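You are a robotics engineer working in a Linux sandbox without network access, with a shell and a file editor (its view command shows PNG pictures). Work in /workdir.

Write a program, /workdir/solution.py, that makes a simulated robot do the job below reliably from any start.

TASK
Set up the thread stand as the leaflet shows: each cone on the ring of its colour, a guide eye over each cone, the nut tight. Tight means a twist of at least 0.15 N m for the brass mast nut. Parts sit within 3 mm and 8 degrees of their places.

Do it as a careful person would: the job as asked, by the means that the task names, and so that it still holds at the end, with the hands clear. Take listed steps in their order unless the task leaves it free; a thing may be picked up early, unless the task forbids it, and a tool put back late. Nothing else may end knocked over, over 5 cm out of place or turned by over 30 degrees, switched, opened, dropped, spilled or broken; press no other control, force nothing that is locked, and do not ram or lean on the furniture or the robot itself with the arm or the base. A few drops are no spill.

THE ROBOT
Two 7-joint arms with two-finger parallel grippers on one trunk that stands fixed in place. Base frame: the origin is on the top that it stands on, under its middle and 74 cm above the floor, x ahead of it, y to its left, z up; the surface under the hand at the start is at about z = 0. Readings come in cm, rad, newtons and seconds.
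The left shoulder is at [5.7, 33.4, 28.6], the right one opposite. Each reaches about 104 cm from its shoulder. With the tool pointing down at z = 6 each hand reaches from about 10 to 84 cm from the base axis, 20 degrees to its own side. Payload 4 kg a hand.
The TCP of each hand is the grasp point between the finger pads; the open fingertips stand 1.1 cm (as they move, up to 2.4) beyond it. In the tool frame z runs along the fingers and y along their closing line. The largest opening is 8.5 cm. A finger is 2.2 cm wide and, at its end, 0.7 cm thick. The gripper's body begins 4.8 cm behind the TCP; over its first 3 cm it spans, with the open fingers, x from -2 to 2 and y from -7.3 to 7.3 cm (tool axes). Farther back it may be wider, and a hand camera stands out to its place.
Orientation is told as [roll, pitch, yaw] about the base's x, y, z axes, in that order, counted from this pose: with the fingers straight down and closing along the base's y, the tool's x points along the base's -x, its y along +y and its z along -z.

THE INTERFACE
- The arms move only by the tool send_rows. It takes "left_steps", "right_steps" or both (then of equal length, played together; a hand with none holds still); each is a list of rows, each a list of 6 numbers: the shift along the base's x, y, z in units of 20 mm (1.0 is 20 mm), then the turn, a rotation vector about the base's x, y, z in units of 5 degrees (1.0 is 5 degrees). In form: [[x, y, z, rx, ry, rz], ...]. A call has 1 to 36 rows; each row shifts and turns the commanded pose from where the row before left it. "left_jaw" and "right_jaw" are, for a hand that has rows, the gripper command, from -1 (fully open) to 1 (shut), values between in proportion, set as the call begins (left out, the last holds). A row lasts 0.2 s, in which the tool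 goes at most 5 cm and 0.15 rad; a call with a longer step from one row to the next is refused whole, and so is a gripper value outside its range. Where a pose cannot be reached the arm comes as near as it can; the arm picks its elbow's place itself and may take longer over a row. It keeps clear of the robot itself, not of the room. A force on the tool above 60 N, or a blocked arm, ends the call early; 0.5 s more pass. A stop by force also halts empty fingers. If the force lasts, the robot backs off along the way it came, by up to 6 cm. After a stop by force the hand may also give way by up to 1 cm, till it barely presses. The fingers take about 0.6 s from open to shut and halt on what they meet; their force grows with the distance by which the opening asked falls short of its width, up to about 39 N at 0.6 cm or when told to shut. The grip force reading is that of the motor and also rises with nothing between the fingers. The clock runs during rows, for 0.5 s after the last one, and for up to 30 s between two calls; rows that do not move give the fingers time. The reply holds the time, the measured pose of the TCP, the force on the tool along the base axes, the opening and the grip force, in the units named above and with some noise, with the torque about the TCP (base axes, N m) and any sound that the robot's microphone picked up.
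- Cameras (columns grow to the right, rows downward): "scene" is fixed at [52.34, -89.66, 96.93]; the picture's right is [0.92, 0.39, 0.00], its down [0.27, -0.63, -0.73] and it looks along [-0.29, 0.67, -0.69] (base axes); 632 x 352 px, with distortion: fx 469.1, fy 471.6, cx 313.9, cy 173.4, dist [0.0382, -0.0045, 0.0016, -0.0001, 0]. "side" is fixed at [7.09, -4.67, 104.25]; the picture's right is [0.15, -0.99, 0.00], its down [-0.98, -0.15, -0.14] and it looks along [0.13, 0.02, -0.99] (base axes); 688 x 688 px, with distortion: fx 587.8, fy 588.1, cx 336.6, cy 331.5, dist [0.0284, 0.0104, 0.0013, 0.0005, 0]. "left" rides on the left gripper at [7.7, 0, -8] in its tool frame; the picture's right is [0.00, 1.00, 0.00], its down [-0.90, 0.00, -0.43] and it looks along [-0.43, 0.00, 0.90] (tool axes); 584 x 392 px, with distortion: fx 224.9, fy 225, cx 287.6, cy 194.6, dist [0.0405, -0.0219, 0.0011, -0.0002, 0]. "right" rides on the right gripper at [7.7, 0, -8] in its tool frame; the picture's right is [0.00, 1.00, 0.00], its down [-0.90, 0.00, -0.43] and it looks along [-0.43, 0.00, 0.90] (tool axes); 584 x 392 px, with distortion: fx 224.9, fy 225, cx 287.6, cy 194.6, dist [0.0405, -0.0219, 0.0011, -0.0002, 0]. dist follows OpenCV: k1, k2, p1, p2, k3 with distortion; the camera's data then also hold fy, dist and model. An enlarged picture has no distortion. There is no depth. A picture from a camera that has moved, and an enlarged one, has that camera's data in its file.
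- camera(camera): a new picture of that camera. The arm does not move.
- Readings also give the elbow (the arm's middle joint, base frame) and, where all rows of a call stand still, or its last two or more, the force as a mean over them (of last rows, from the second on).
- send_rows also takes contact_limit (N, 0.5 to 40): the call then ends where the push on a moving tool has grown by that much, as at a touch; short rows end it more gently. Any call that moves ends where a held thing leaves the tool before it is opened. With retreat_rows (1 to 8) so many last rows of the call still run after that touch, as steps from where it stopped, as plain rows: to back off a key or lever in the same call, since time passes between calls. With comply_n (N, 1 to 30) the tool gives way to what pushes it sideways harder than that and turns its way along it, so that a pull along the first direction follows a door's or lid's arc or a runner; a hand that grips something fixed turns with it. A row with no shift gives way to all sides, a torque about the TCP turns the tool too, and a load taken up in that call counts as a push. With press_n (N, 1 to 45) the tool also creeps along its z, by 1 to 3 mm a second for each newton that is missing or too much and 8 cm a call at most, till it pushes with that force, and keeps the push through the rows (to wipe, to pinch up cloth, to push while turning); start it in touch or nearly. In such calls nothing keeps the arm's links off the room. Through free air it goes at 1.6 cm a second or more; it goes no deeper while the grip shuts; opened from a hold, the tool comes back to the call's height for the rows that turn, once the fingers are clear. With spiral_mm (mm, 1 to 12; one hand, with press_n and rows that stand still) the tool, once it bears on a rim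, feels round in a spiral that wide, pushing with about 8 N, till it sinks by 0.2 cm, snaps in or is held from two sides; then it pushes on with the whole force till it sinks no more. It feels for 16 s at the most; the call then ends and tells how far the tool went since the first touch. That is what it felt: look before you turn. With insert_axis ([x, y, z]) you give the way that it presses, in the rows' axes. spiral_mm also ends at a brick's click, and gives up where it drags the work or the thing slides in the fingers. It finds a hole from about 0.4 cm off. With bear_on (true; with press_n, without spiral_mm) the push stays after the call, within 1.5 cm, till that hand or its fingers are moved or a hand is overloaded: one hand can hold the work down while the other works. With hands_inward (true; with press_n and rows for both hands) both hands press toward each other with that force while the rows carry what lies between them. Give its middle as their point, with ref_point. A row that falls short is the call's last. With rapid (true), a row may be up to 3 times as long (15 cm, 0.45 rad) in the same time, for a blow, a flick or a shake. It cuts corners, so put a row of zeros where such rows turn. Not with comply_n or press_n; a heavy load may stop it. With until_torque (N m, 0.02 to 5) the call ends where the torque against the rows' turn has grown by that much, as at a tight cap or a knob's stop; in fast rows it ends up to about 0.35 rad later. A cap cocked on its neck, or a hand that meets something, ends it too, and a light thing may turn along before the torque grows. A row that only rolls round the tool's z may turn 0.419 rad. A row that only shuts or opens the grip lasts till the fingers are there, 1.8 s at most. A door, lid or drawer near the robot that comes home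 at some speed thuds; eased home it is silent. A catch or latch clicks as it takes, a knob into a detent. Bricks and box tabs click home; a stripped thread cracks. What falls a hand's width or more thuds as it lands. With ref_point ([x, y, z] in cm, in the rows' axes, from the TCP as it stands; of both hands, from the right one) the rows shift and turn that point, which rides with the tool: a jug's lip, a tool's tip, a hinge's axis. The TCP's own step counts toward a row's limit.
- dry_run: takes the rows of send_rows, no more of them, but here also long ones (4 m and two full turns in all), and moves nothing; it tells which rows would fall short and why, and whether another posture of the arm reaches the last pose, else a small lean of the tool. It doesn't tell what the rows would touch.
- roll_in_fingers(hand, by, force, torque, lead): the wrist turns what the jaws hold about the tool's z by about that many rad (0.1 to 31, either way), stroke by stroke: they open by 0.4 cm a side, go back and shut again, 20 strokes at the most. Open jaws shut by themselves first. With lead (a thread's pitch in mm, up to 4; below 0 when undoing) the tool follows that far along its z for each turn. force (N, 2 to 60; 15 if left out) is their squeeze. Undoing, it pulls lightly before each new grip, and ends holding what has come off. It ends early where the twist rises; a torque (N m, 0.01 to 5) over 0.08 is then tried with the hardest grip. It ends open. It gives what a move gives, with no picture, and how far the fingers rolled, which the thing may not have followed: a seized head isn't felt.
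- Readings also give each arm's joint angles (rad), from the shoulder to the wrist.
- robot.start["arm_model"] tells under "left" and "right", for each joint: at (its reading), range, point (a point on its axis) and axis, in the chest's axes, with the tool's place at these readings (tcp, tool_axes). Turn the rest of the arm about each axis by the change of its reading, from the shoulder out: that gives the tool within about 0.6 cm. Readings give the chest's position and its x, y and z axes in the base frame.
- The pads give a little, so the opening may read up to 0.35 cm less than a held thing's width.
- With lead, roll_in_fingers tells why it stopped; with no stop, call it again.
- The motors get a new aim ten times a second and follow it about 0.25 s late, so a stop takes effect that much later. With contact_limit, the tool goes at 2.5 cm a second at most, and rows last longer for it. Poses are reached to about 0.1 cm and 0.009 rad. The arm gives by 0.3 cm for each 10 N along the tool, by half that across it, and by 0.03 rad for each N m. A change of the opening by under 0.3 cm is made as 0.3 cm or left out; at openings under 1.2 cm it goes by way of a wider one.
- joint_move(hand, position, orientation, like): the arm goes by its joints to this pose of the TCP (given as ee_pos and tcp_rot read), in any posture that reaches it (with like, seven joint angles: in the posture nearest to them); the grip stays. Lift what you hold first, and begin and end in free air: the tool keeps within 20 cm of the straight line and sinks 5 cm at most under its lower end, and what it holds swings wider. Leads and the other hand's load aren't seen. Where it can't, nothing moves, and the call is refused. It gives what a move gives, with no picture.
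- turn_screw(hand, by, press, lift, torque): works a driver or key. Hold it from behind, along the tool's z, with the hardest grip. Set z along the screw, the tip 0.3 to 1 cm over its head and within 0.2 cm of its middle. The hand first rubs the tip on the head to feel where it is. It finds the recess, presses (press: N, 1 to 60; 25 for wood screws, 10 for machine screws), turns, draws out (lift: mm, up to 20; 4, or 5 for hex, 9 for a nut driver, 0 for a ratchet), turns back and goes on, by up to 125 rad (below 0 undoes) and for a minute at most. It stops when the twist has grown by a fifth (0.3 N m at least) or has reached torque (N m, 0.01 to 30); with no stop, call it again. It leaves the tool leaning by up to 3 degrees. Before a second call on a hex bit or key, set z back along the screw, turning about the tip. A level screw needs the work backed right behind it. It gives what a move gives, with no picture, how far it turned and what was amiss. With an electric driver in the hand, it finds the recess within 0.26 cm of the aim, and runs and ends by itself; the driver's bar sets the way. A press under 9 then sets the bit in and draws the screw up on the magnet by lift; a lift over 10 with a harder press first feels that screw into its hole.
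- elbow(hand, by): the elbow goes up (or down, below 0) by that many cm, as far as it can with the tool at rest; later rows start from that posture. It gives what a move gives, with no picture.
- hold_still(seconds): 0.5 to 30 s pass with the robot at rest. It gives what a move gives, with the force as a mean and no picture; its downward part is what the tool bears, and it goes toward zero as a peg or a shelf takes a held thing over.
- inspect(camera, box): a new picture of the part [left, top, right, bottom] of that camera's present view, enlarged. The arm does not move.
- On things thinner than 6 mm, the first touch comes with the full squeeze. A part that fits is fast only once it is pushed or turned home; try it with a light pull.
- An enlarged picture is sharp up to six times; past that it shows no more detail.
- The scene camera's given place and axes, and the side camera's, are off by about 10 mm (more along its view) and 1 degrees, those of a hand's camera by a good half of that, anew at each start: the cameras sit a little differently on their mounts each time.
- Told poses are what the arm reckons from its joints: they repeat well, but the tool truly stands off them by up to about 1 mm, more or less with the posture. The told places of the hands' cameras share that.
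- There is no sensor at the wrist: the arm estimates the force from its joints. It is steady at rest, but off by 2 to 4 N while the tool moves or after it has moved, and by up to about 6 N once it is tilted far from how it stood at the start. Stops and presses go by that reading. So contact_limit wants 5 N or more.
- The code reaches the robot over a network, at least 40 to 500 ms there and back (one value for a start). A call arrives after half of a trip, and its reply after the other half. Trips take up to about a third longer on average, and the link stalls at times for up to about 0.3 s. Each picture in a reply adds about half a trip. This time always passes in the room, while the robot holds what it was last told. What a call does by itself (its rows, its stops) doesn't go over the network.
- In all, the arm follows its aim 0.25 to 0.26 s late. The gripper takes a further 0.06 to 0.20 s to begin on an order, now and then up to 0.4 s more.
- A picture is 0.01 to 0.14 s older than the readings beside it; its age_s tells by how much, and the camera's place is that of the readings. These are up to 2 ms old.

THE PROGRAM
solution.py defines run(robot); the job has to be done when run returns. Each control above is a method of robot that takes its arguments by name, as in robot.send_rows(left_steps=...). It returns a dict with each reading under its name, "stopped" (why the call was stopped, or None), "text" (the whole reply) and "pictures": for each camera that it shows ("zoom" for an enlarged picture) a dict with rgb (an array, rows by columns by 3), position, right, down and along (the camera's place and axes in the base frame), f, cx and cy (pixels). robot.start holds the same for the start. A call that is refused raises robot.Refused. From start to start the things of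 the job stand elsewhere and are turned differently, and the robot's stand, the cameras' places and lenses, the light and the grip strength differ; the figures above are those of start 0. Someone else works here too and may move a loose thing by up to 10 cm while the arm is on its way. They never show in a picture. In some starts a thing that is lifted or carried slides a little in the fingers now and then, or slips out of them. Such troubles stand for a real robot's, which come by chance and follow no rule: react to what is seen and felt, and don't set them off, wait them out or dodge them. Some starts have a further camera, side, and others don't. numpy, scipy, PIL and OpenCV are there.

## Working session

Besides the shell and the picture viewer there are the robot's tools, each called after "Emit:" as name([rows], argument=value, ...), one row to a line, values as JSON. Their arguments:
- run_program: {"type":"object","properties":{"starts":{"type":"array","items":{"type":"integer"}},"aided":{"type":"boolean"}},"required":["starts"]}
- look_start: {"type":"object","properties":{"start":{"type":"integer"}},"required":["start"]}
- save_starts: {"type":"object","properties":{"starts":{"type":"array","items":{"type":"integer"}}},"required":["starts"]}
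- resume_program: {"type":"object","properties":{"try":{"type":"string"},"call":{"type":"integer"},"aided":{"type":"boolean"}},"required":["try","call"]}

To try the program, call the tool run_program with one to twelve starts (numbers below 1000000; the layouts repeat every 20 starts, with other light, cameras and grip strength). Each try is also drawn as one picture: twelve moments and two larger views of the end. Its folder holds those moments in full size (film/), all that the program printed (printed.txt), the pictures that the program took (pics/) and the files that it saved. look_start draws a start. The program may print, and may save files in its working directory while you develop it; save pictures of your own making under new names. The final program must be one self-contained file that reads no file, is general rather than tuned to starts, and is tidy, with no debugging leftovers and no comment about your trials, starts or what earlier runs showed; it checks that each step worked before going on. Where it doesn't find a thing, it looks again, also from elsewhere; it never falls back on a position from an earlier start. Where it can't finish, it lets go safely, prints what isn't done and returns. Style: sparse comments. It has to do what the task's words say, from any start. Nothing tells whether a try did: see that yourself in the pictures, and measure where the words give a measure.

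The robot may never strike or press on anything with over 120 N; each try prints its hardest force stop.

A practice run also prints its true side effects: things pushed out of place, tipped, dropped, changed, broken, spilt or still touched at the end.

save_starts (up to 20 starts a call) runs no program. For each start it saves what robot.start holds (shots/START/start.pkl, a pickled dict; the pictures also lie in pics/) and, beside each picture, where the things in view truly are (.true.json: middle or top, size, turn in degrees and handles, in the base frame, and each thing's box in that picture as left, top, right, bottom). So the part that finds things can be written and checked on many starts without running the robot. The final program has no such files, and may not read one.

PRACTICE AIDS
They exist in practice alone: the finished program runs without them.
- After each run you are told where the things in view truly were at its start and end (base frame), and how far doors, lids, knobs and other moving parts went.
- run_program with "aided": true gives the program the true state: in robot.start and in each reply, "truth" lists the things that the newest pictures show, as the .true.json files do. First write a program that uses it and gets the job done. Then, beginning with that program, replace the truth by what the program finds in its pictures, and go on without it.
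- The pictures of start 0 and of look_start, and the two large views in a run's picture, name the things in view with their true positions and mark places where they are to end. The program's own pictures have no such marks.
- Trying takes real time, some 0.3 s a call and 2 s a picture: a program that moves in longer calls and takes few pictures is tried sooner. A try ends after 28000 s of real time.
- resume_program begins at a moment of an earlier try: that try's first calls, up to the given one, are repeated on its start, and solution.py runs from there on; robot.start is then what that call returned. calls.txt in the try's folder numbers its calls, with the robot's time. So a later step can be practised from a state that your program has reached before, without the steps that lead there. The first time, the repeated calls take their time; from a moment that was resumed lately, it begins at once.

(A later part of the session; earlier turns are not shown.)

```bash
cd /workdir/dev/src; cat h_job.py h_rescue.py
```

```text
# Handling parts

LEANS = np.radians([0, 8, 15, 22, 29, 36, 44, -8, -15, -22, -30])
TOUCH = 7.0
CARRY_HEIGHT = 4.5

# Search spans and freedoms for a held part that sits as it was taken, or that has slid.
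AS_TAKEN = {"": ([0.3, 0.2, 0, 0, 0, 0], [0.3, 0.3, 0.15, 0.01, 0.03, 0]),
            "washer": ([0.3, 0.2, 0, 0, 0, 0, 0.08], [0.3, 0.3, 0.008, 0.004, 0.004, 0, 0.1]),
            "guide": ([0.3, 0.2, 0, 0, 0, 0.3], [0.3, 0.3, 0.15, 0.01, 0.03, 0.05]),
            "mast": ([0.1, 0.1, 0, 0, 0.012, 0], [0.04, 0.1, 0.02, 0.01, 0.02, 0])}
SLID = ([0.5, 0, 0.6, 0, 0.25, 0], [0, 0, 0.15, 0, 0.03, 0])


def grip_poses(kind, place, yaws, lean):
    """Poses in which the fingertips hold an upright part; a leaning hand takes it nearer to their lower corner."""
    part = KINDS[kind]
    offset = (0.8 if part.height < 1 else 0.6) * np.clip(lean / 0.25, -1, 1)
    poses = np.zeros((len(yaws), 5))
    poses[:, 3], poses[:, 4] = yaws, lean
    tips = place + (part.tips + (1.1 - abs(offset)) * abs(np.sin(lean))) * UP
    poses[:, :3] = tips - tool_axes(poses) @ [-offset, 0, finger_reach(part.width)]
    return poses


def lift_from(kind, place):
    """How far the hand goes up from a grip at this place for the fingers to clear the part, and the part all else."""
    return max(SAFE_HEIGHT - place[2], KINDS[kind].height - KINDS[kind].tips + 2.5, 5.0)


def load_balls(kind, below):
    """Balls about the TCP that fill a part whose foot hangs `below` under it."""
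    ring = circle([0, 0, 0.5 - below], KINDS[kind].radius, 10)
    core = np.linspace([0, 0, 1.2 - below], [0, 0, 0], 6)
    return np.vstack([np.c_[ring, np.full(10, 0.5)], np.c_[core, np.full(6, 1.2)]])


def best_apart(costs, most):
    """Indices of the lowest finite costs, no two of them close together round the circle."""
    picks = []
    for k in np.argsort(costs):
        if np.isfinite(costs[k]) and len(picks) < most and all(abs(wrap(k - other, len(costs))) > 3 for other in picks):
            picks.append(k)
    return picks


class Handler(Scene):
    """Picks up, carries and puts down upright parts."""

    def __init__(self, robot):
        super().__init__(robot)
        self.held = self.hold = self.lean = self.origin = None
        self.way_out = 0.0
        self.vacated, self.last_seen, self.lost_at = [], [], AHEAD
        self.setbacks = Counter()

    def pose_costs(self, arm, poses, lift, obstacles, opening):
        """For each pose, the cost of coming down to it from `lift` above; infinite if that is blocked or out of reach."""
        column = np.concatenate([raised(poses, rise) for rise in (0, 1.5, 3.5, lift / 2, lift)])
        gap = obstacles.clearance(column, opening).reshape(5, -1).min(0)
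        reach = arm.reach_margin(column).reshape(5, -1).min(0)
        parked = Obstacles([], [ball for other in self.resting - {arm} for ball in other.balls()], [])
        twist = arm.to_polar(poses)[:, 3]
        costs = 4 * np.maximum(1.5 - gap, 0) + 0.3 * np.maximum(4 - gap, 0) + np.maximum(3 - reach, 0)
        costs += 3 * ((twist - 2.85) / 2.7) ** 4 + 0.6 * np.maximum(3 - parked.clearance(raised(poses, lift + 4), 8.5), 0)
        return np.where((gap > 0.1) & (reach > 0) & arm.can_take(poses), costs, np.inf)

    def stance_costs(self, arm, thing, lean, without=()):
        """For each of YAWS past the thing's own, the cost of holding it where it stands."""
        poses = grip_poses(thing.kind, thing.place, thing.yaw + YAWS, lean)
        obstacles = self.obstacles(without=[thing, *without], above=thing.place[2] + 0.1)
        costs = self.pose_costs(arm, poses, lift_from(thing.kind, thing.place), obstacles, KINDS[thing.kind].open_width)
        return costs + 4 * self.setbacks[(arm, lean, *thing.place // 2)]

    def note_setback(self, arm, lean, place):
        self.setbacks[(arm, lean, *place // 2)] += 1

    def transfers(self, thing, seat, leans=LEANS):
        """Ways (cost, arm, lean, yaw) to pick the thing up so that it can be put at the seat, the best first."""
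        period = KINDS[thing.kind].period or YAWS[1]
        pairs = np.where(np.abs(wrap(YAWS[:, None] - YAWS, period)) < 0.01, 0, np.inf)
        if thing.kind == "mast":
            pairs[np.abs(wrap(YAWS, SIXTH)) > 0.01] = np.inf
        ways = []
        for arm, lean in product(self.arms, leans):
            picks = self.stance_costs(arm, thing, lean)
            if np.isfinite(picks).any():
                twists = [arm.to_polar(grip_poses(end.kind, end.place, end.yaw + YAWS, lean))[:, 3] for end in (thing, seat)]
                costs = pairs + self.stance_costs(arm, seat, lean, [thing]) + 0.3 * np.abs(twists[0][:, None] - twists[1])
                costs = costs.min(1) + picks + max(9 * lean, -14 * lean) + 1.5 * (arm in self.resting)
                costs += 0.2 * np.abs(twists[0] - arm.to_polar(arm.pose)[3])
                ways += [(costs[k], arm, lean, thing.yaw + YAWS[k]) for k in best_apart(costs, 3)]
        return sorted(ways, key=lambda way: way[0])

    def free_spots(self, thing):
        """Places with room for the thing, where parts have stood or round the base; near and roomy ones first."""
        spots = np.vstack([*self.vacated, *(circle(self.base.place, radius, 24) for radius in (15, 19, 23))])
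        gaps = self.obstacles(without=[thing]).gap(spots + 0.3 * UP) - KINDS[thing.kind].radius
        costs = 0.1 * np.linalg.norm(spots[:, :2] - thing.place[:2], axis=1) - np.minimum(gaps, 4)
        costs[:len(self.vacated)] -= 2
        return [Thing(thing.kind, spots[k], thing.yaw, thing.colour) for k in np.argsort(costs) if gaps[k] > 1.0]

    def relays(self, thing, seat, leans):
        """Ways (cost, transfers, spot) to move the thing to a spot from which it can go to the seat, the best first."""
        relays = []
        for spot in self.free_spots(thing)[:30]:
            second = self.transfers(spot, seat, leans)
            first = second and self.transfers(thing, spot)
            if first:
                relays.append((first[0][0] + second[0][0] + 3, first, spot))
        return sorted(relays, key=lambda relay: relay[0])

    def look_down_on(self, arm, thing, load=(), yaws=YAWS, lean=0.0, turn=0.0):
        """Bring the camera straight over a thing, with the hand turned by about `turn`."""
        camera = thing.place * [1, 1, 0] + max(thing.place[2] + KINDS[thing.kind].height + 16.5, SAFE_HEIGHT + 11) * UP
        poses = np.array([arm.camera_pose(camera, yaw, lean) for yaw in yaws])
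        obstacles = self.obstacles(arm, [self.held])
        turning = np.abs(arm.to_polar(poses)[:, 3] - arm.to_polar(arm.pose)[3] - turn)
        costs = np.where(arm.can_take(poses) & (obstacles.clearance(poses, arm.opening, load) > 1.5), turning, np.inf)
        return any(arm.travel(poses[k], obstacles, load, floor=poses[k, 2]) for k in best_apart(costs, 3))

    def seen_from_above(self, arm, thing, test):
        """Whether the test passes in one of three views down on the thing."""
        return any(self.look_down_on(arm, thing, turn=turn) and test(arm, thing) for turn in (0, 1.5, -3))

    def look_again_at(self, place):
        self.last_seen.append(place)
        self.lost_at = place

    def forget(self, thing):
        self.things = [other for other in self.things if other is not thing and (thing.kind, other.kind) != ("mast", "block")]
        self.look_again_at(thing.place)

    def lose(self, thing, how="is not where it was"):
        self.forget(thing)
        raise Trouble(f"the {thing.kind} {how}")

    def hover_over(self, thing, ways):
        """Bring a hand over the thing in the first of the ways that its arm can go; gives that way."""
        lift = lift_from(thing.kind, thing.place)
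        for _, arm, lean, yaw in ways[:8]:
            self.use(arm)
            if not arm.mount.any() and thing.kind != "mast":
                self.calibrate(arm, thing, 1.5)
            grip = grip_poses(thing.kind, thing.place, [yaw], lean)[0]
            dbg("pick", thing.kind, thing.place, arm.name, np.degrees([lean, yaw]))
            if arm.travel(raised(grip, lift), self.obstacles(arm), floor=SAFE_HEIGHT + 2.5,
                          then=raised(grip, np.linspace(lift, 0, 4)[:, None]), opening=KINDS[thing.kind].open_width):
                self.way_out = grip[2] + lift
                return arm, lean, yaw
            self.note_setback(arm, lean, thing.place)
        raise Trouble(f"no arm gets to the {thing.kind}")

    def close_on(self, arm, kind):
        """Shut the fingers on a part; where their opening does not bear it out, they open again."""
        part = KINDS[kind]
        arm.set_jaws(part.width - part.squeeze)
        if arm.emptied:
            arm.set_jaws(part.width - part.squeeze)
        dbg("  gripped", arm.opening, arm.read("grasp_force"))
        if part.narrowest < arm.opening < part.width + 0.9:
            return True
        arm.set_jaws(part.open_width)
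        return False

    def pick(self, thing, ways):
        """Take the thing and lift it; gives the arm that holds it."""
        kind, planned = KINDS[thing.kind], thing.place
        arm, lean, yaw = self.hover_over(thing, ways)
        lift = lift_from(thing.kind, thing.place)
        if thing.kind == "mast" and not self.fit(arm, thing, 0.3):
            self.lose(thing)
        for rise, span in ((min(lift, kind.height - kind.tips + 1.5), 1.5), (0, 0.5)):
            if thing.kind != "mast" and not self.measure(arm, thing, span, 0.1, just_seen=not rise):
                self.note_setback(arm, lean, thing.place)
                self.lose(thing)
            if apart(thing.place, planned) > 1.0:
                raise Trouble(f"the {thing.kind} has been moved")
            grip = grip_poses(thing.kind, thing.place, [yaw], lean)[0]
            if rise:
                arm.slide(raised(grip, lift))
            if not arm.slide(raised(grip, rise), contact_limit=TOUCH):
                self.note_setback(arm, lean, thing.place)
                raise Trouble(f"the hand met something on its way to the {thing.kind}")
        if not self.close_on(arm, thing.kind):
            self.note_setback(arm, lean, thing.place)
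            raise Trouble(f"the fingers got no hold of the {thing.kind}")
        self.held, self.lean, self.origin = thing, lean, replace(thing)
        self.hold = Frame((thing.place - arm.place) @ arm.axes,
                          arm.axes.T @ turn_matrix((thing.yaw if kind.period == THIRD else yaw) * UP))
        if thing.kind == "washer":
            self.hold.axes[:, 1] *= 1 - kind.squeeze / kind.width
        self.vacated += [thing.place] * int(thing.place[2] == 0)
        arm.shift_to(grip[2] + CARRY_HEIGHT, 0.9)
        if thing.kind == "washer":
            self.check_hold(arm, look=True)
        else:
            self.confirm_hold(arm)
        return arm

    def cover(self, arm, thing):
        if self.held:
            self.held.place = self.held_frame(arm).place
        return super().cover(arm, thing)

    def held_frame(self, arm):
        return Frame(arm.place + arm.axes @ self.hold.place, arm.axes @ self.hold.axes)

    def check_hold(self, arm, look=False):
        self.held.place = self.held_frame(arm).place
        doubtful, arm.emptied = look or arm.emptied, False
        if arm.opening < KINDS[self.held.kind].narrowest or doubtful and not self.measure_hold(arm):
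            thing, self.held = self.held, None
            DROP(self, arm, thing)
            arm.set_jaws(KINDS[thing.kind].open_width)
            self.note_setback(arm, self.lean, thing.place * [1, 1, 0])
            self.lose(thing, "slipped out of the fingers")

    def confirm_hold(self, arm):
        self.check_hold(arm)
        if not self.measure_hold(arm):
            raise Trouble(f"the {self.held.kind} does not sit right in the fingers")

    def measure_hold(self, arm):
        """See how the part sits in the fingers now; a poor picture leaves what a clear one has shown."""
        thing, guess = self.held, self.held_frame(arm)
        kind, outline = KINDS[thing.kind], OUTLINES["held mast" if thing.kind == "mast" else thing.kind]
        if thing.kind == "mast":
            views = [arm.look_at(guess.points(z * UP[None]), margin) for z, margin in ((1.0, 2.5), (MAST_LENGTH - 1, 2.0))]
        else:
            views = [arm.look_at(guess.points(outline[:, :3]), 0.8)]
        best, (span, freedom) = Frame(guess.place, guess.axes), AS_TAKEN.get(thing.kind, AS_TAKEN[""])
        for more_span, more_freedom in ((0, 0), np.pad(SLID, ((0, 0), (0, len(span) - 6)))):
            frame = fit_outline(views, outline, guess, np.add(span, more_span), np.add(freedom, more_freedom),
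                                self.cover(arm, thing), kind.tips + 0.4)
            dbg("  hold", thing.kind, (frame.place - guess.place) @ guess.axes, turn_between(guess.axes / np.linalg.norm(guess.axes, axis=0), frame.axes / np.linalg.norm(frame.axes, axis=0)) @ guess.axes * 1000, "sq %.2f" % (np.linalg.norm(frame.axes[:, 1]) * kind.width), "match %.2f" % frame.match, TRUE(thing, frame))
            between_fingers = (guess.place - frame.place) @ guess.axes[:, 2] < kind.height - kind.tips - 0.1
            if between_fingers and frame.match > best.match + 0.08:
                best = frame
            if best.match > 0.88:
                break
        if best.match > max(LEAST_MATCH.get(thing.kind, 0.62), self.hold.match - 0.25):
            self.hold = Frame((best.place - arm.place) @ arm.axes, arm.axes.T @ best.axes, best.match)
        # The bright mast hardly shows against a pale ground; the opening tells that it is there.
        return thing.kind == "mast" or self.hold.match > 0 and best.match > 0.5

    def pose_for(self, arm, seat, yaw=None):
        """The hand's pose that stands the held part upright at the seat, turned as near to `yaw` as it may be."""
        pose = np.r_[0, 0, 0, arm.pose[3] if yaw is None else yaw, 0]
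        pose[4] = np.arctan2(self.hold.axes[0, 2], -self.hold.axes[2, 2])
        period = KINDS[seat.kind].period
        if period:
            pose[3] += wrap(seat.yaw - Frame(pose[:3], tool_axes(pose) @ self.hold.axes).yaw, period)
        pose[:3] = seat.place - tool_axes(pose) @ self.hold.place
        return pose

    def let_down(self, arm, route, obstacles, load, lowest):
        """The route lowered wherever the table is known to be free, so that a part that slips has not far to fall."""
        path = np.vstack([arm.pose, route])
        heights = path[:, 2].copy()
        free = np.array([0 < k < len(route) and self.is_scanned(circle(pose[:3], 7, 8)) for k, pose in enumerate(path)])
        for z in np.arange(lowest, heights.max())[::-1]:
            trial = at_height(path, np.minimum(path[:, 2], z))
            free &= (obstacles.clearance(trial, arm.opening, load) > 2.5) & (arm.reach_margin(trial) > 1)
            heights[free] = trial[free, 2]
        rows_apart = np.abs(np.arange(len(path)) - np.arange(len(path))[:, None])
        path = at_height(path, np.minimum(path[:, 2], (heights - 3 * np.maximum(rows_apart - 1, 0)).max(1)))
        moving = np.abs(wrap(np.diff(path, axis=0))).max(1) > 0.002
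        dbg("    let down", path[1:][moving, 2] - lowest + CARRY_HEIGHT)
        return path[1:][moving] if moving.any() else route

    def carry(self, arm, seat, above=CARRY_HEIGHT):
        """Bring the held part over the seat."""
        thing, lift = self.held, lift_from(seat.kind, seat.place)
        costs = self.stance_costs(arm, seat, self.lean, [thing])
        poses = np.array([self.pose_for(arm, seat, seat.yaw + yaw) for yaw in YAWS])
        costs = costs[np.round((poses[:, 3] - seat.yaw) / YAWS[1]).astype(int) % len(YAWS)]
        costs += 0.3 * np.abs(arm.to_polar(poses)[:, 3] - arm.to_polar(arm.pose)[3]) + np.abs(poses[:, 3] - seat.yaw - YAWS)
        below = poses[0, 2] - seat.place[2]
        obstacles, load = self.obstacles(arm, [thing]), load_balls(seat.kind, below)
        for k in best_apart(costs, 4):
            arrived = arm.travel(raised(poses[k], above), obstacles, load, floor=SAFE_HEIGHT + below,
                                 then=raised(poses[k], np.linspace(0, lift, 4)[:, None]),
                                 reshape=lambda route: self.let_down(arm, route, obstacles, load, CARRY_HEIGHT + below))
            self.check_hold(arm)
            if arrived:
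                self.way_out = poses[k, 2] + lift
                return True
        self.note_setback(arm, self.lean, seat.place)
        return False

    def let_go(self, arm):
        """Open the fingers where the part stands and go straight up."""
        thing, self.held = self.held, None
        arm.set_jaws(KINDS[thing.kind].width + 1.2)
        self.back_out()

    def back_out(self):
        if self.way_out > self.arm.pose[2]:
            self.arm.shift_to(self.way_out)
        self.way_out = 0.0

    def put_aside(self, arm, spots):
        """Stand the held part on the table at the first of the spots that the arm gets to."""
        thing = self.held
        spot = next((spot for spot in spots[:30] if self.carry(arm, spot)), None)
        if not spot:
            raise Trouble(f"there is no place to put the {thing.kind} down")
        seen = self.measure_hold(arm)
        pose = self.pose_for(arm, spot)
        arm.slide(np.r_[pose[:2], arm.pose[2], pose[3:]])
        if arm.slide(raised(pose, 1.5), contact_limit=TOUCH):
            arm.slide(raised(pose, -0.05), 0.3, contact_limit=TOUCH)
        self.check_hold(arm)
        self.let_go(arm)
        thing.place, thing.yaw = spot.place, spot.yaw
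        if not seen:
            self.forget(thing)


# Standing a fallen part up

PICK_LEANS = np.radians(np.arange(-35, 60, 10))
PUT_LEANS = {"washer": (-0.6, 1.0), "holder": (-0.6, 1.15), "cone": (-0.7, 1.3)}
LYING = 1.67
GRIPS_OVER_MIDDLE = {"washer": [0.0], "holder": [0.2, -0.8, 1.0], "cone": [1.3, -1.0, 3.0, -2.5]}
LEAST_AGREEMENT = {"washer": 0.65, "holder": 0.43, "cone": 0.4}
PAST_FINGERS = [95, 0, 489, 264]


class Rescuer(Handler):
    """Finds a part that has fallen out of the fingers, and stands it on the table again."""

    def could_lie_at(self, points, kind, camera, near, within):
        """Whether the points are in the open near a place, and not in line with a known thing that looks alike."""
        free = Obstacles(ROBOT_POSTS, [], self.leaflets).gap(points) > -0.5
        free &= np.linalg.norm((points - near)[..., :2], axis=-1) < within
        for thing in self.things:
            if thing.kind == kind or (kind, thing.kind) == ("holder", "base"):
                middle = thing.place + KINDS[thing.kind].height / 2 * UP
                free &= np.linalg.norm(np.cross(middle - camera, unit(points - camera)), axis=-1) > 1.2
        return free

    def lies_in(self, views, overview, step, near, within):
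        silhouettes = Silhouettes(views, typical(np.log(overview.rgb + 6)), step.kind, step.colour, self.base.place)
        return silhouettes.search(lambda points: self.could_lie_at(points, step.kind, views[0].place, near, within))

    def examine(self, step, place):
        """How the step's part lies near a place, as close views from three sides tell; None if it is not there."""
        arm = self.look_round(place)
        if not arm:
            return None
        overview, views = arm.picture(), []
        for offset in ([-3, -8, 25], [-11, 0, 24], [-3, 8, 25]):
            poses = [arm.camera_pose(place + turn_matrix(yaw * UP) @ offset, yaw) for yaw in arm.pose[3] + NEAREST_FIRST]
            if self.go_to_any(arm, poses):
                views.append(arm.look_at(place, KINDS[step.kind].height / 2 + 4))
        found = self.lies_in(views, overview, step, place, 3) if len(views) > 1 else []
        LIE(self, step, place, overview, views, found)
        return found[0][0] if found and found[0][1] > LEAST_AGREEMENT[step.kind] else None

    def leaning_costs(self, arm, kind, poses, obstacles):
        """The wrist leans best to the side."""
        costs = self.pose_costs(arm, poses, SAFE_HEIGHT, obstacles, KINDS[kind].open_width)
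        return costs + 8 * np.maximum(np.abs(np.sin(poses[:, 4]) * np.cos(arm.to_polar(poses)[:, 3])) - 0.3, 0)

    def righting_grips(self, kind, lie):
        """Ways (arm, pose, lean) to grip the part across its level diameter, the best first.

        At that lean of the hand it is upright, or else on its side, to be stood up in a second go. A holder in a
        corner may also be taken by its ends.
        """
        part, middle = KINDS[kind], lie[:3]
        axis = lie[3:] * (np.sign(lie[5]) if kind == "washer" else 1)
        yaws = np.arctan2(axis[1], axis[0]) + YAWS
        askew = np.abs(heading(yaws + np.pi / 2) @ axis)
        yaws = yaws[(askew < 0.1) | (askew > 0.97) & (kind == "holder")]
        tilts = [0] if kind == "washer" else [0, LYING, -LYING]
        options = product(yaws, PICK_LEANS, (0.2, 0.5, 0.9), tilts, GRIPS_OVER_MIDDLE[kind])
        yaws, leans, depths, tilts, alongs = np.array(list(options)).T
        poses = np.c_[middle + np.outer(alongs, axis), yaws, leans]
        poses[:, :3] += tool_axes(poses)[:, :, 2] * (depths - finger_reach(part.width))[:, None]
        askew = np.abs(heading(yaws + np.pi / 2) @ axis)
        wanted = np.where(askew > 0.5, 0, wrap(leans + tilts - np.arctan2(heading(yaws) @ axis, axis[2])))
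        put_leans = np.clip(wanted, *PUT_LEANS[kind])
        awry = np.abs(wanted - put_leans)
        costs = np.where((awry < 0.25) & ((askew < 0.5) | (tilts == 0)), 14 * awry + 18 * askew - 3 * depths, np.inf)
        costs += 13 * (tilts != 0) + 4 * leans**2 + 3 * put_leans**2 - 5 * (leans.clip(max=0) + put_leans.clip(max=0))
        costs += 6 * (alongs != alongs[0]) + np.abs(alongs - alongs[0])
        obstacles = Obstacles([*self.obstacles().posts, (*middle[:2], 50, 0, 0)], body_balls(kind, lie), self.leaflets)
        ways = {}
        for arm in self.arms:
            totals = costs + self.leaning_costs(arm, kind, poses, obstacles) + 1.5 * (arm in self.resting)
            totals += [4 * self.setbacks[(arm, lean, *middle // 2)] for lean in leans]
            for k in np.argsort(totals)[:np.isfinite(totals).sum()]:
                sort = (arm, tilts[k], alongs[k], yaws[k] // 1, leans[k] // 0.35)
                ways.setdefault(sort, (totals[k], arm, poses[k], put_leans[k]))
        return [way[1:] for way in sorted(ways.values(), key=lambda way: way[0])]

    def righting_puts(self, arm, kind, lie, grip, lean):
        """Poses at this lean that put the gripped part down on a free spot, the best first."""
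        spots, obstacles = self.free_spots(Thing(kind, lie[:3]))[:15], self.obstacles()
        poses = np.array([[*spot.place, yaw, lean] for spot, yaw in product(spots, YAWS[::3])])
        middles, axes = np.einsum("nij,kj->kni", tool_axes(poses), np.array([lie[:3] - grip[:3], lie[3:]]) @ tool_axes(grip))
        poses[:, 2] -= lowest(kind, np.c_[poses[:, :3], axes])
        room = obstacles.gap(body_points(kind, np.c_[poses[:, :3], axes])).min(1)
        regrips = np.c_[poses[:, :3] + axes + UP, np.arctan2(-axes[:, 1], -axes[:, 0]), np.full(len(poses), -0.4)]
        poses[:, :3] -= middles
        twists = arm.to_polar(poses)[:, 3]
        costs = self.leaning_costs(arm, kind, poses, obstacles) + np.arange(len(poses)) / 100 - np.minimum(room, 4)
        costs += 2 * np.abs(np.cos(twists)) + 0.5 * np.abs(twists - arm.to_polar(grip)[3])
        if abs(axes[0, 2]) < 0.5:
            costs += np.min([self.leaning_costs(other, kind, regrips, obstacles) for other in self.arms], 0).clip(0, 20)
        costs = np.where(room > 1, costs, np.inf).reshape(len(spots), -1)
        picks = [row * costs.shape[1] + k for row in np.argsort(costs.min(1))[:3] for k in best_apart(costs[row], 3)]
        return poses[sorted(picks, key=costs.ravel().take)]

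    def make_room(self, kind, lie):
        """Move the nearest of the stand's loose parts away from a fallen one."""
        near = [thing for thing in self.things if thing not in self.riders and apart(thing.place, lie) < 14
                and (thing.kind in ("washer", "holder", "guide", "nut") or thing.colour in RING_COLOURS)]
        if near:
            thing = min(near, key=lambda thing: apart(thing.place, lie) - KINDS[thing.kind].height / 2)
            self.fallen_balls = body_balls(kind, lie)
            spots = [spot for spot in self.free_spots(thing) if apart(spot.place, lie) > 18]
            ways = next(filter(None, (self.transfers(thing, spot) for spot in spots[:30])), [])
            self.put_aside(self.pick(thing, ways), spots)

    def stand_up(self, kind, lie):
        """Take the fallen part and turn it in the air; where it is put down is to be looked at again."""
        opening, swing = KINDS[kind].open_width, KINDS[kind].height / 2 + 2.5
        self.look_again_at(lie[:3])
        for arm, grip, lean in self.righting_grips(kind, lie)[:12]:
            self.use(arm)
            obstacles, above = self.obstacles(arm), raised(grip, SAFE_HEIGHT + swing - grip[2])
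            puts = self.righting_puts(arm, kind, lie, grip, lean)
            dbg("  righting", arm.name, grip[:3], np.degrees([*grip[3:], lean]), len(puts))
            if len(puts) and arm.travel(above, obstacles, floor=above[2], then=np.linspace(above, grip, 5), opening=opening):
                paths = [arm.trace(arm.to_polar([above, raised(put, above[2] - put[2]), put])) for put in puts]
                puts = [put for put, path in zip(puts, paths) if not arm.falls_short(path)]
                if puts:
                    break
        else:
            self.make_room(kind, lie)
            raise Trouble(f"the fallen {kind} was hemmed in")
        self.note_setback(arm, grip[4], lie[:3])
        self.way_out = above[2]
        if not (arm.slide(raised(grip, swing + 1)) and arm.slide(grip, contact_limit=TOUCH) and self.close_on(arm, kind)):
            raise Trouble(f"the fingers got no hold of the fallen {kind}")
        PEEK(self, arm, "gripped")
        arm.shift_to(above[2], 1.2)
        for put in (*puts, grip):
            if arm.travel(raised(put, 3), obstacles, [[0, 0, 0, swing]], floor=above[2], then=put[None]):
                arm.slide(raised(put, -0.5), 0.3, contact_limit=TOUCH)
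                break
        PEEK(self, arm, "put")
        self.look_again_at(arm.place)
        arm.set_jaws(opening)
        self.back_out()

    def rescue(self, step, overview, refuted):
        """Look in an overview for the step's part lying fallen, and set it right."""
        for guess, score in self.lies_in([overview], overview, step, self.lost_at, 35):
            dbg("  candidate", guess, "%.2f" % score)
            if score > LEAST_AGREEMENT[step.kind] - 0.05 and all(apart(guess, place) > 2.5 for place in refuted):
                lie = self.examine(step, guess[:3])
                if lie is not None:
                    self.stand_up(step.kind, lie)
                    raise Trouble(f"the {step} had fallen")
                refuted.append(guess)
```

```bash
cd /workdir/dev/src; cat i_job.py; cat /workdir/runs/032_start415/printed.txt; ls /workdir/runs/032_start415 /workdir/runs/032_start415/pics | head -120
```

```text
# The job

ATTEMPTS = 10
NUT_TORQUE, NUT_LEAD = 0.22, 1.0
NUT_START = 2.3


@dataclass(eq=False)
class Step:
    """A part, the kind of thing that takes it, its seat in that thing's frame, and how far it slides on."""
    kind: str
    host: str
    seat: np.ndarray
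    entry: float
    colour: str = ""
    part: Thing = None

    def __str__(self):
        return f"{self.colour} {self.kind}".strip()


class Job(Rescuer):
    def __init__(self, robot):
        super().__init__(robot)
        self.steps = [Step("washer", "base", pin + DISC_TOP * UP, 4.0) for pin in PINS]
        self.steps += [Step("holder", "base", pin + 2.2 * UP, 3.2) for pin in PINS]
        self.steps += [Step("cone", "base", pin + 2.2 * UP, 3.4) for pin in PINS]
        self.steps += [Step("mast", "base", SOCKET_FLOOR * UP, SOCKET_TOP - SOCKET_FLOOR),
                       Step("guide", "mast", MAST_SHOULDER * UP, MAST_LENGTH - MAST_SHOULDER),
                       Step("nut", "guide", NUT_START * UP, MAST_LENGTH - MAST_SHOULDER - NUT_START)]
        self.tight = self.square = self.turned_back = False

    def fitted(self, kind):
        return self.base if kind == "base" else next(step.part for step in self.steps if step.kind == kind)

    def loose(self, kind, colour=""):
        return [thing for thing in self.all_of(kind) if thing not in self.riders and colour in ("", thing.colour)]

    def missing(self):
        wanted = [(step.kind, step.colour) for step in self.steps if not step.part]
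        return {kind for kind, colour in wanted if len(self.loose(kind, colour)) < wanted.count((kind, colour))}

    def seat_of(self, step):
        host = self.fitted(step.host)
        return Thing(step.kind, host.place + host.axes @ step.seat, host.yaw, step.colour)

    def tick_off(self, step, part):
        step.part = part
        self.riders.append(part)

    def undone(self):
        return ([f"fitting the {step}" for step in self.steps if not step.part] + ["tightening the nut"] * (not self.tight)
                + ["setting the guide's eyes over the cones"] * (not self.square))

    def scan_for_missing(self, arm):
        """Scan from where the arm is; tells whether all parts are known now."""
        self.scan(arm, sorted("block" if kind == "mast" else kind for kind in self.missing() | {"cone"}))
        if not self.all_of("mast"):
            self.things += [Thing("mast", block.place + MAST_FOOT_IN_BLOCK * UP) for block in self.all_of("block")[:1]]
        return not self.missing()

    def search(self):
        return any(self.scan_for_missing(arm) for arm in self.lookouts(self.base.place))

    def first_glance(self):
        bases = [base for picture in self.rig.robot.start["pictures"].values() for base in find_bases(View(picture))]
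        if bases:
            best = max(bases, key=lambda base: base.score)
            self.move_base(best.place, best.yaw)
            self.base_in_doubt = False
        self.find_leaflets(self.base.place)

    def get_ready(self):
        if self.base_in_doubt:
            self.find_base()
        arm = min(self.arms, key=lambda arm: apart(arm.shoulder, self.base.place))
        self.use(arm)
        view = arm.look_at(circle(self.base.place, DISC_RADIUS), 1.0)
        colours = [ring_colour(view, self.base.place + self.base.axes @ pin + DISC_TOP * UP) for pin in PINS]
        dbg("rings", colours)
        if sorted(colours) != sorted(RING_COLOURS):
            self.base_in_doubt = True
            raise Trouble("the rings' colours could not be told")
        for step, colour in zip((step for step in self.steps if step.kind == "cone"), colours):
            step.colour = colour
        self.search()
        self.find_leaflets(self.base.place)
        return True

    def check_seats(self, kind):
        """A part that has slipped out may have fallen on to a seat."""
        arm = self.look_round(self.base.place)
        for step in self.steps:
            if arm and step.kind == kind and not step.part and self.sits(arm, self.seat_of(step)):
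                self.things.append(self.seat_of(step))
                self.tick_off(step, self.things[-1])
                dbg("  found on its seat:", str(step))

    def vantages(self, kind):
        """Bring a camera over where things were lost and, while one of this kind is missing, to the lookouts."""
        while self.last_seen:
            arm = self.look_round(self.last_seen.pop())
            if arm:
                yield arm
        lookouts = self.lookouts(self.base.place)
        while kind in self.missing() and (arm := next(lookouts, None)):
            yield arm

    def take_stock(self, step):
        """Find again what has been moved or lost."""
        if self.base_in_doubt:
            self.find_base()
        refuted, self.fallen_balls = [], []
        for count, arm in enumerate(self.vantages(step.kind)):
            self.scan_for_missing(arm)
            if step.kind in self.missing():
                overview = arm.picture(PAST_FINGERS)
                if count == 0:
                    self.check_seats(step.kind)
                if step.kind in self.missing() and step.kind in BODIES:
                    self.rescue(step, overview, refuted)
        if not (step.part or self.loose(step.kind, step.colour)):
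            raise Trouble(f"no {step} was found")
        if step.kind == "mast" and not step.part:
            mast = self.loose("mast")[0]
            arms = sorted(self.arms, key=lambda arm: apart(arm.shoulder, mast.place) + 15 * (arm in self.resting))
            if not any(self.use(arm) or self.look_down_on(arm, mast) and self.measure(arm, mast, 1.2) for arm in arms):
                self.lose(mast)

    def sight_seat(self, arm, step):
        """The seat as the camera of the carrying hand sees it."""
        host = self.fitted(step.host)
        frame = self.fit(arm, host, 0.5, 0.2 * (step.host == "base")) or self.fit(arm, host, 2.5, 0.2)
        if not frame:
            return None
        self.move_base(self.base.place + frame.place - host.place, frame.yaw if host is self.base else self.base.yaw)
        host.yaw = frame.yaw
        return Thing(step.kind, frame.points(step.seat[None])[0], frame.yaw, step.colour)

    def insert(self, arm, step):
        """Put the held part on its seat, over which it hangs; gives the seat."""
        if step.host != "base":
            self.look_down_on(arm, self.fitted("mast"), load_balls(step.kind, 4), arm.pose[3:4], arm.pose[4])
        seat = self.sight_seat(arm, step)
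        if not seat:
            self.base_in_doubt = True
            raise Trouble(f"the {step.host} is not where it was")
        self.confirm_hold(arm)
        pose = self.pose_for(arm, seat)
        arm.slide(np.r_[pose[:2], arm.pose[2], pose[3:]])
        hover = step.entry + (2.0 if step.kind == "mast" else 1.0)
        for attempt in range(3):
            if not arm.slide(raised(pose, hover), **({} if attempt else {"contact_limit": TOUCH})):
                self.check_hold(arm)
                raise Trouble(f"the {step} met something on its way")
            if step.host == "base":
                seat = self.sight_seat(arm, step) or seat
            self.confirm_hold(arm)
            pose = self.pose_for(arm, seat)
            arm.slide(raised(pose, step.entry + 0.4), 0.3)
            arm.slide(raised(pose, -0.3), 0.25, contact_limit=TOUCH)
            self.check_hold(arm)
            if attempt and self.held.place[2] > seat.place[2] + 0.25:
                arm.feel_down(3, 8)
                self.check_hold(arm)
            dbg("  inserted: short %.2f" % (self.held.place[2] - seat.place[2]), "F", arm.read("contact_force"))
            if self.held.place[2] < seat.place[2] + 0.25:
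                return seat
            PEEK(self, arm, "stuck")
            arm.shift_to(pose[2] + hover, 0.5)
        raise Trouble(f"the {step} does not go on")

    def sits(self, arm, thing):
        frame = self.fit(arm, thing, 0.5, 0.3)
        return bool(frame) and np.abs(frame.place - thing.place).max() < 0.3

    def is_seated(self, arm, thing):
        return self.sits(arm, thing) or self.seen_from_above(arm, thing, self.sits)

    def fit_part(self, step):
        STATE(self, step)
        self.take_stock(step)
        if step.part:
            return True
        seat, leans = self.seat_of(step), LEANS if step.host == "base" else LEANS[:1]
        options = [(thing, self.transfers(thing, seat, leans)) for thing in self.loose(step.kind, step.colour)]
        thing, ways = min(options, key=lambda option: option[1][0][0] if option[1] else np.inf)
        if not ways or ways[0][0] > 12:
            relays = self.relays(thing, seat, leans)
            if relays and (not ways or relays[0][0] < ways[0][0]):
                self.put_aside(self.pick(thing, relays[0][1]), [spot for _, _, spot in relays])
                return False
        arm = self.pick(thing, ways)
        if not self.carry(arm, seat, max(CARRY_HEIGHT, step.entry + 1.5)):
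            raise Trouble(f"the {arm.name} arm does not get the {step} to its seat")
        seat = self.insert(arm, step)
        thing.place, thing.yaw = seat.place, seat.yaw
        if step.kind == "nut":
            self.held = None
            self.screw_down(arm)
        else:
            self.let_go(arm)
            if not self.is_seated(arm, thing):
                self.lose(thing, "does not sit in its place")
        self.tick_off(step, thing)
        return True

    def reach_for(self, arm, thing):
        """Bring the open fingers round a part on top of the mast; gives the hand's pose there."""
        costs = self.stance_costs(arm, thing, 0, [self.fitted(kind) for kind in ("mast", "guide", "nut")])
        costs += np.abs(wrap(thing.yaw + YAWS - arm.pose[3]))
        _, _, yaw = self.hover_over(thing, [(0, arm, 0, thing.yaw + YAWS[k]) for k in best_apart(costs, 3)])
        grip = grip_poses(thing.kind, thing.place, [yaw], 0)[0]
        if not arm.slide(grip, contact_limit=TOUCH):
            raise Trouble(f"the hand met something on its way to the {thing.kind}")
        return grip

    def screw_down(self, arm):
        """Run the nut down until it takes the torque, and go up; the fingers are round it."""
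        STATE(self, "screw down")
        for _ in range(5):
            reply = self.rig.call("roll_in_fingers", hand=arm.name, by=31, force=20, torque=NUT_TORQUE, lead=NUT_LEAD)
            dbg("  roll", arm.place, arm.read("tcp_rot"), reply["text"][reply["text"].find("fingers rolled"):].replace("\n", "; "))
            arm.resync()
            PEEK(self, arm, "rolled")
            self.tight = "torque asked" in (reply["stopped"] or "")
            if self.tight:
                break
        self.back_out()

    def confirm_nut(self, step):
        """The nut has to have taken the torque and to sit on the guide; else it is turned on, or fitted anew."""
        STATE(self, "confirm nut")
        if not step.part:
            self.fit_part(step)
            return False
        arm, nut = self.arm, step.part
        nut.place = self.fitted("guide").place + KINDS["guide"].height * UP
        self.tight = self.tight and self.is_seated(arm, nut)
        if self.tight:
            return True
        nut.place = nut.place + 0.35 * UP
        frame = self.look_down_on(arm, nut) and self.fit(arm, nut, 0.6, 0.4)
        if not frame:
            step.part = None
            self.riders.remove(nut)
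            self.lose(nut, "is not on the mast")
        nut.place = frame.place
        self.reach_for(arm, nut)
        self.screw_down(arm)
        return False

    def square_up(self):
        """Tightening turns mast and guide to the end of their play: turn them back by the guide's hub."""
        STATE(self, "square up")
        arm, guide = self.arm, self.fitted("guide")
        if not self.seen_from_above(arm, guide, lambda arm, guide: self.measure(arm, guide, 0.6, 0.3)):
            raise Trouble("the guide was not seen on the mast")
        error = wrap(guide.yaw - self.base.yaw, THIRD)
        dbg("  guide is off by %.1f deg" % np.degrees(error))
        self.square = abs(error) < np.radians(5.0 if self.turned_back else 2.2)
        if not self.square:
            self.turned_back = True
            grip = self.reach_for(arm, guide)
            arm.set_jaws(KINDS["guide"].width - 0.3)
            arm.follow(grip - np.linspace(0, 0.85 * error, 5)[1:, None] * np.eye(5)[3])
            arm.set_jaws(KINDS["guide"].open_width)
            self.back_out()
        return self.square

    def recover(self):
        """Get the hand up and empty."""
        if self.arm:
            self.back_out()
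        if self.held:
            self.check_hold(self.arm)
            self.note_setback(self.arm, self.lean, self.origin.place)
            self.put_aside(self.arm, [self.origin, *self.free_spots(self.held)])

    def keep_at(self, action, *arguments):
        """Repeat an action until it tells that it is done."""
        for _ in range(ATTEMPTS):
            try:
                self.recover()
                if action(*arguments):
                    return
            except Trouble as trouble:
                dbg("TROUBLE", trouble)
                print(f"Trying again: {trouble}.")
        raise Trouble("too many attempts failed")

    def clear_hands(self):
        for arm in self.arms:
            self.rest(arm)
        return True


def run(robot):
    job = Job(SPY(robot))
    try:
        RESTORE(job) or job.first_glance()
        RESTORED() or job.keep_at(job.get_ready)
        for step in job.steps:
            if not step.part:
                job.keep_at(job.fit_part, step)
        job.keep_at(job.confirm_nut, job.steps[-1])
        job.keep_at(job.square_up)
    except Trouble as trouble:
        print(f"Giving up: {trouble}.")
    try:
        job.keep_at(job.clear_hands)
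    except Trouble:
        print("The hands could not be got clear.")
    print("Not done: " + ", ".join(job.undone()) + "." if job.undone() else "The thread stand is set up.")
    dbg("END", job.undone(), job.rig.readings["t"], FINAL(job))


Trying again: the washer does not sit right in the fingers.
Trying again: no washer was found.
Trying again: no washer was found.
Trying again: no washer was found.
Trying again: no washer was found.
Trying again: no washer was found.
Trying again: no washer was found.
Trying again: no washer was found.
Trying again: no washer was found.
Trying again: no washer was found.
Giving up: too many attempts failed.
Not done: fitting the washer, fitting the holder, fitting the holder, fitting the holder, fitting the yellow cone, fitting the blue cone, fitting the red cone, fitting the mast, fitting the guide, fitting the nut, tightening the nut, setting the guide's eyes over the cones.
/workdir/runs/032_start415:
calls.txt
film
film.png
pics
printed.txt
solution.py

/workdir/runs/032_start415/pics:
000_left.json
000_left.png
000_right.json
000_right.png
000_scene.json
000_scene.png
000_side.json
000_side.png
001_scene.json
001_scene.png
002_right.json
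002_right.png
003_left.json
003_left.png
004_side.json
004_side.png
011_zoom.json
011_zoom.png
015_zoom.json
015_zoom.png
018_zoom.json
018_zoom.png
022_zoom.json
022_zoom.png
023_zoom.json
023_zoom.png
027_zoom.json
027_zoom.png
028_zoom.json
028_zoom.png
029_zoom.json
029_zoom.png
030_zoom.json
030_zoom.png
031_zoom.json
031_zoom.png
032_zoom.json
032_zoom.png
033_zoom.json
033_zoom.png
034_zoom.json
034_zoom.png
035_zoom.json
035_zoom.png
036_zoom.json
036_zoom.png
037_zoom.json
037_zoom.png
039_zoom.json
039_zoom.png
040_zoom.json
040_zoom.png
041_zoom.json
041_zoom.png
042_zoom.json
042_zoom.png
043_zoom.json
043_zoom.png
046_zoom.json
046_zoom.png
047_zoom.json
047_zoom.png
048_zoom.json
048_zoom.png
049_zoom.json
049_zoom.png
050_zoom.json
050_zoom.png
051_zoom.json
051_zoom.png
052_zoom.json
052_zoom.png
054_zoom.json
054_zoom.png
061_zoom.json
061_zoom.png
064_zoom.json
064_zoom.png
068_zoom.json
068_zoom.png
071_zoom.json
071_zoom.png
075_zoom.json
075_zoom.png
076_zoom.json
076_zoom.png
077_zoom.json
077_zoom.png
078_zoom.json
078_zoom.png
079_zoom.json
079_zoom.png
080_zoom.json
080_zoom.png
081_zoom.json
081_zoom.png
082_zoom.json
082_zoom.png
083_zoom.json
083_zoom.png
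084_zoom.json
084_zoom.png
085_zoom.json
085_zoom.png
089_zoom.json
089_zoom.png
090_zoom.json
090_zoom.png
091_zoom.json
091_zoom.png
092_zoom.json
```

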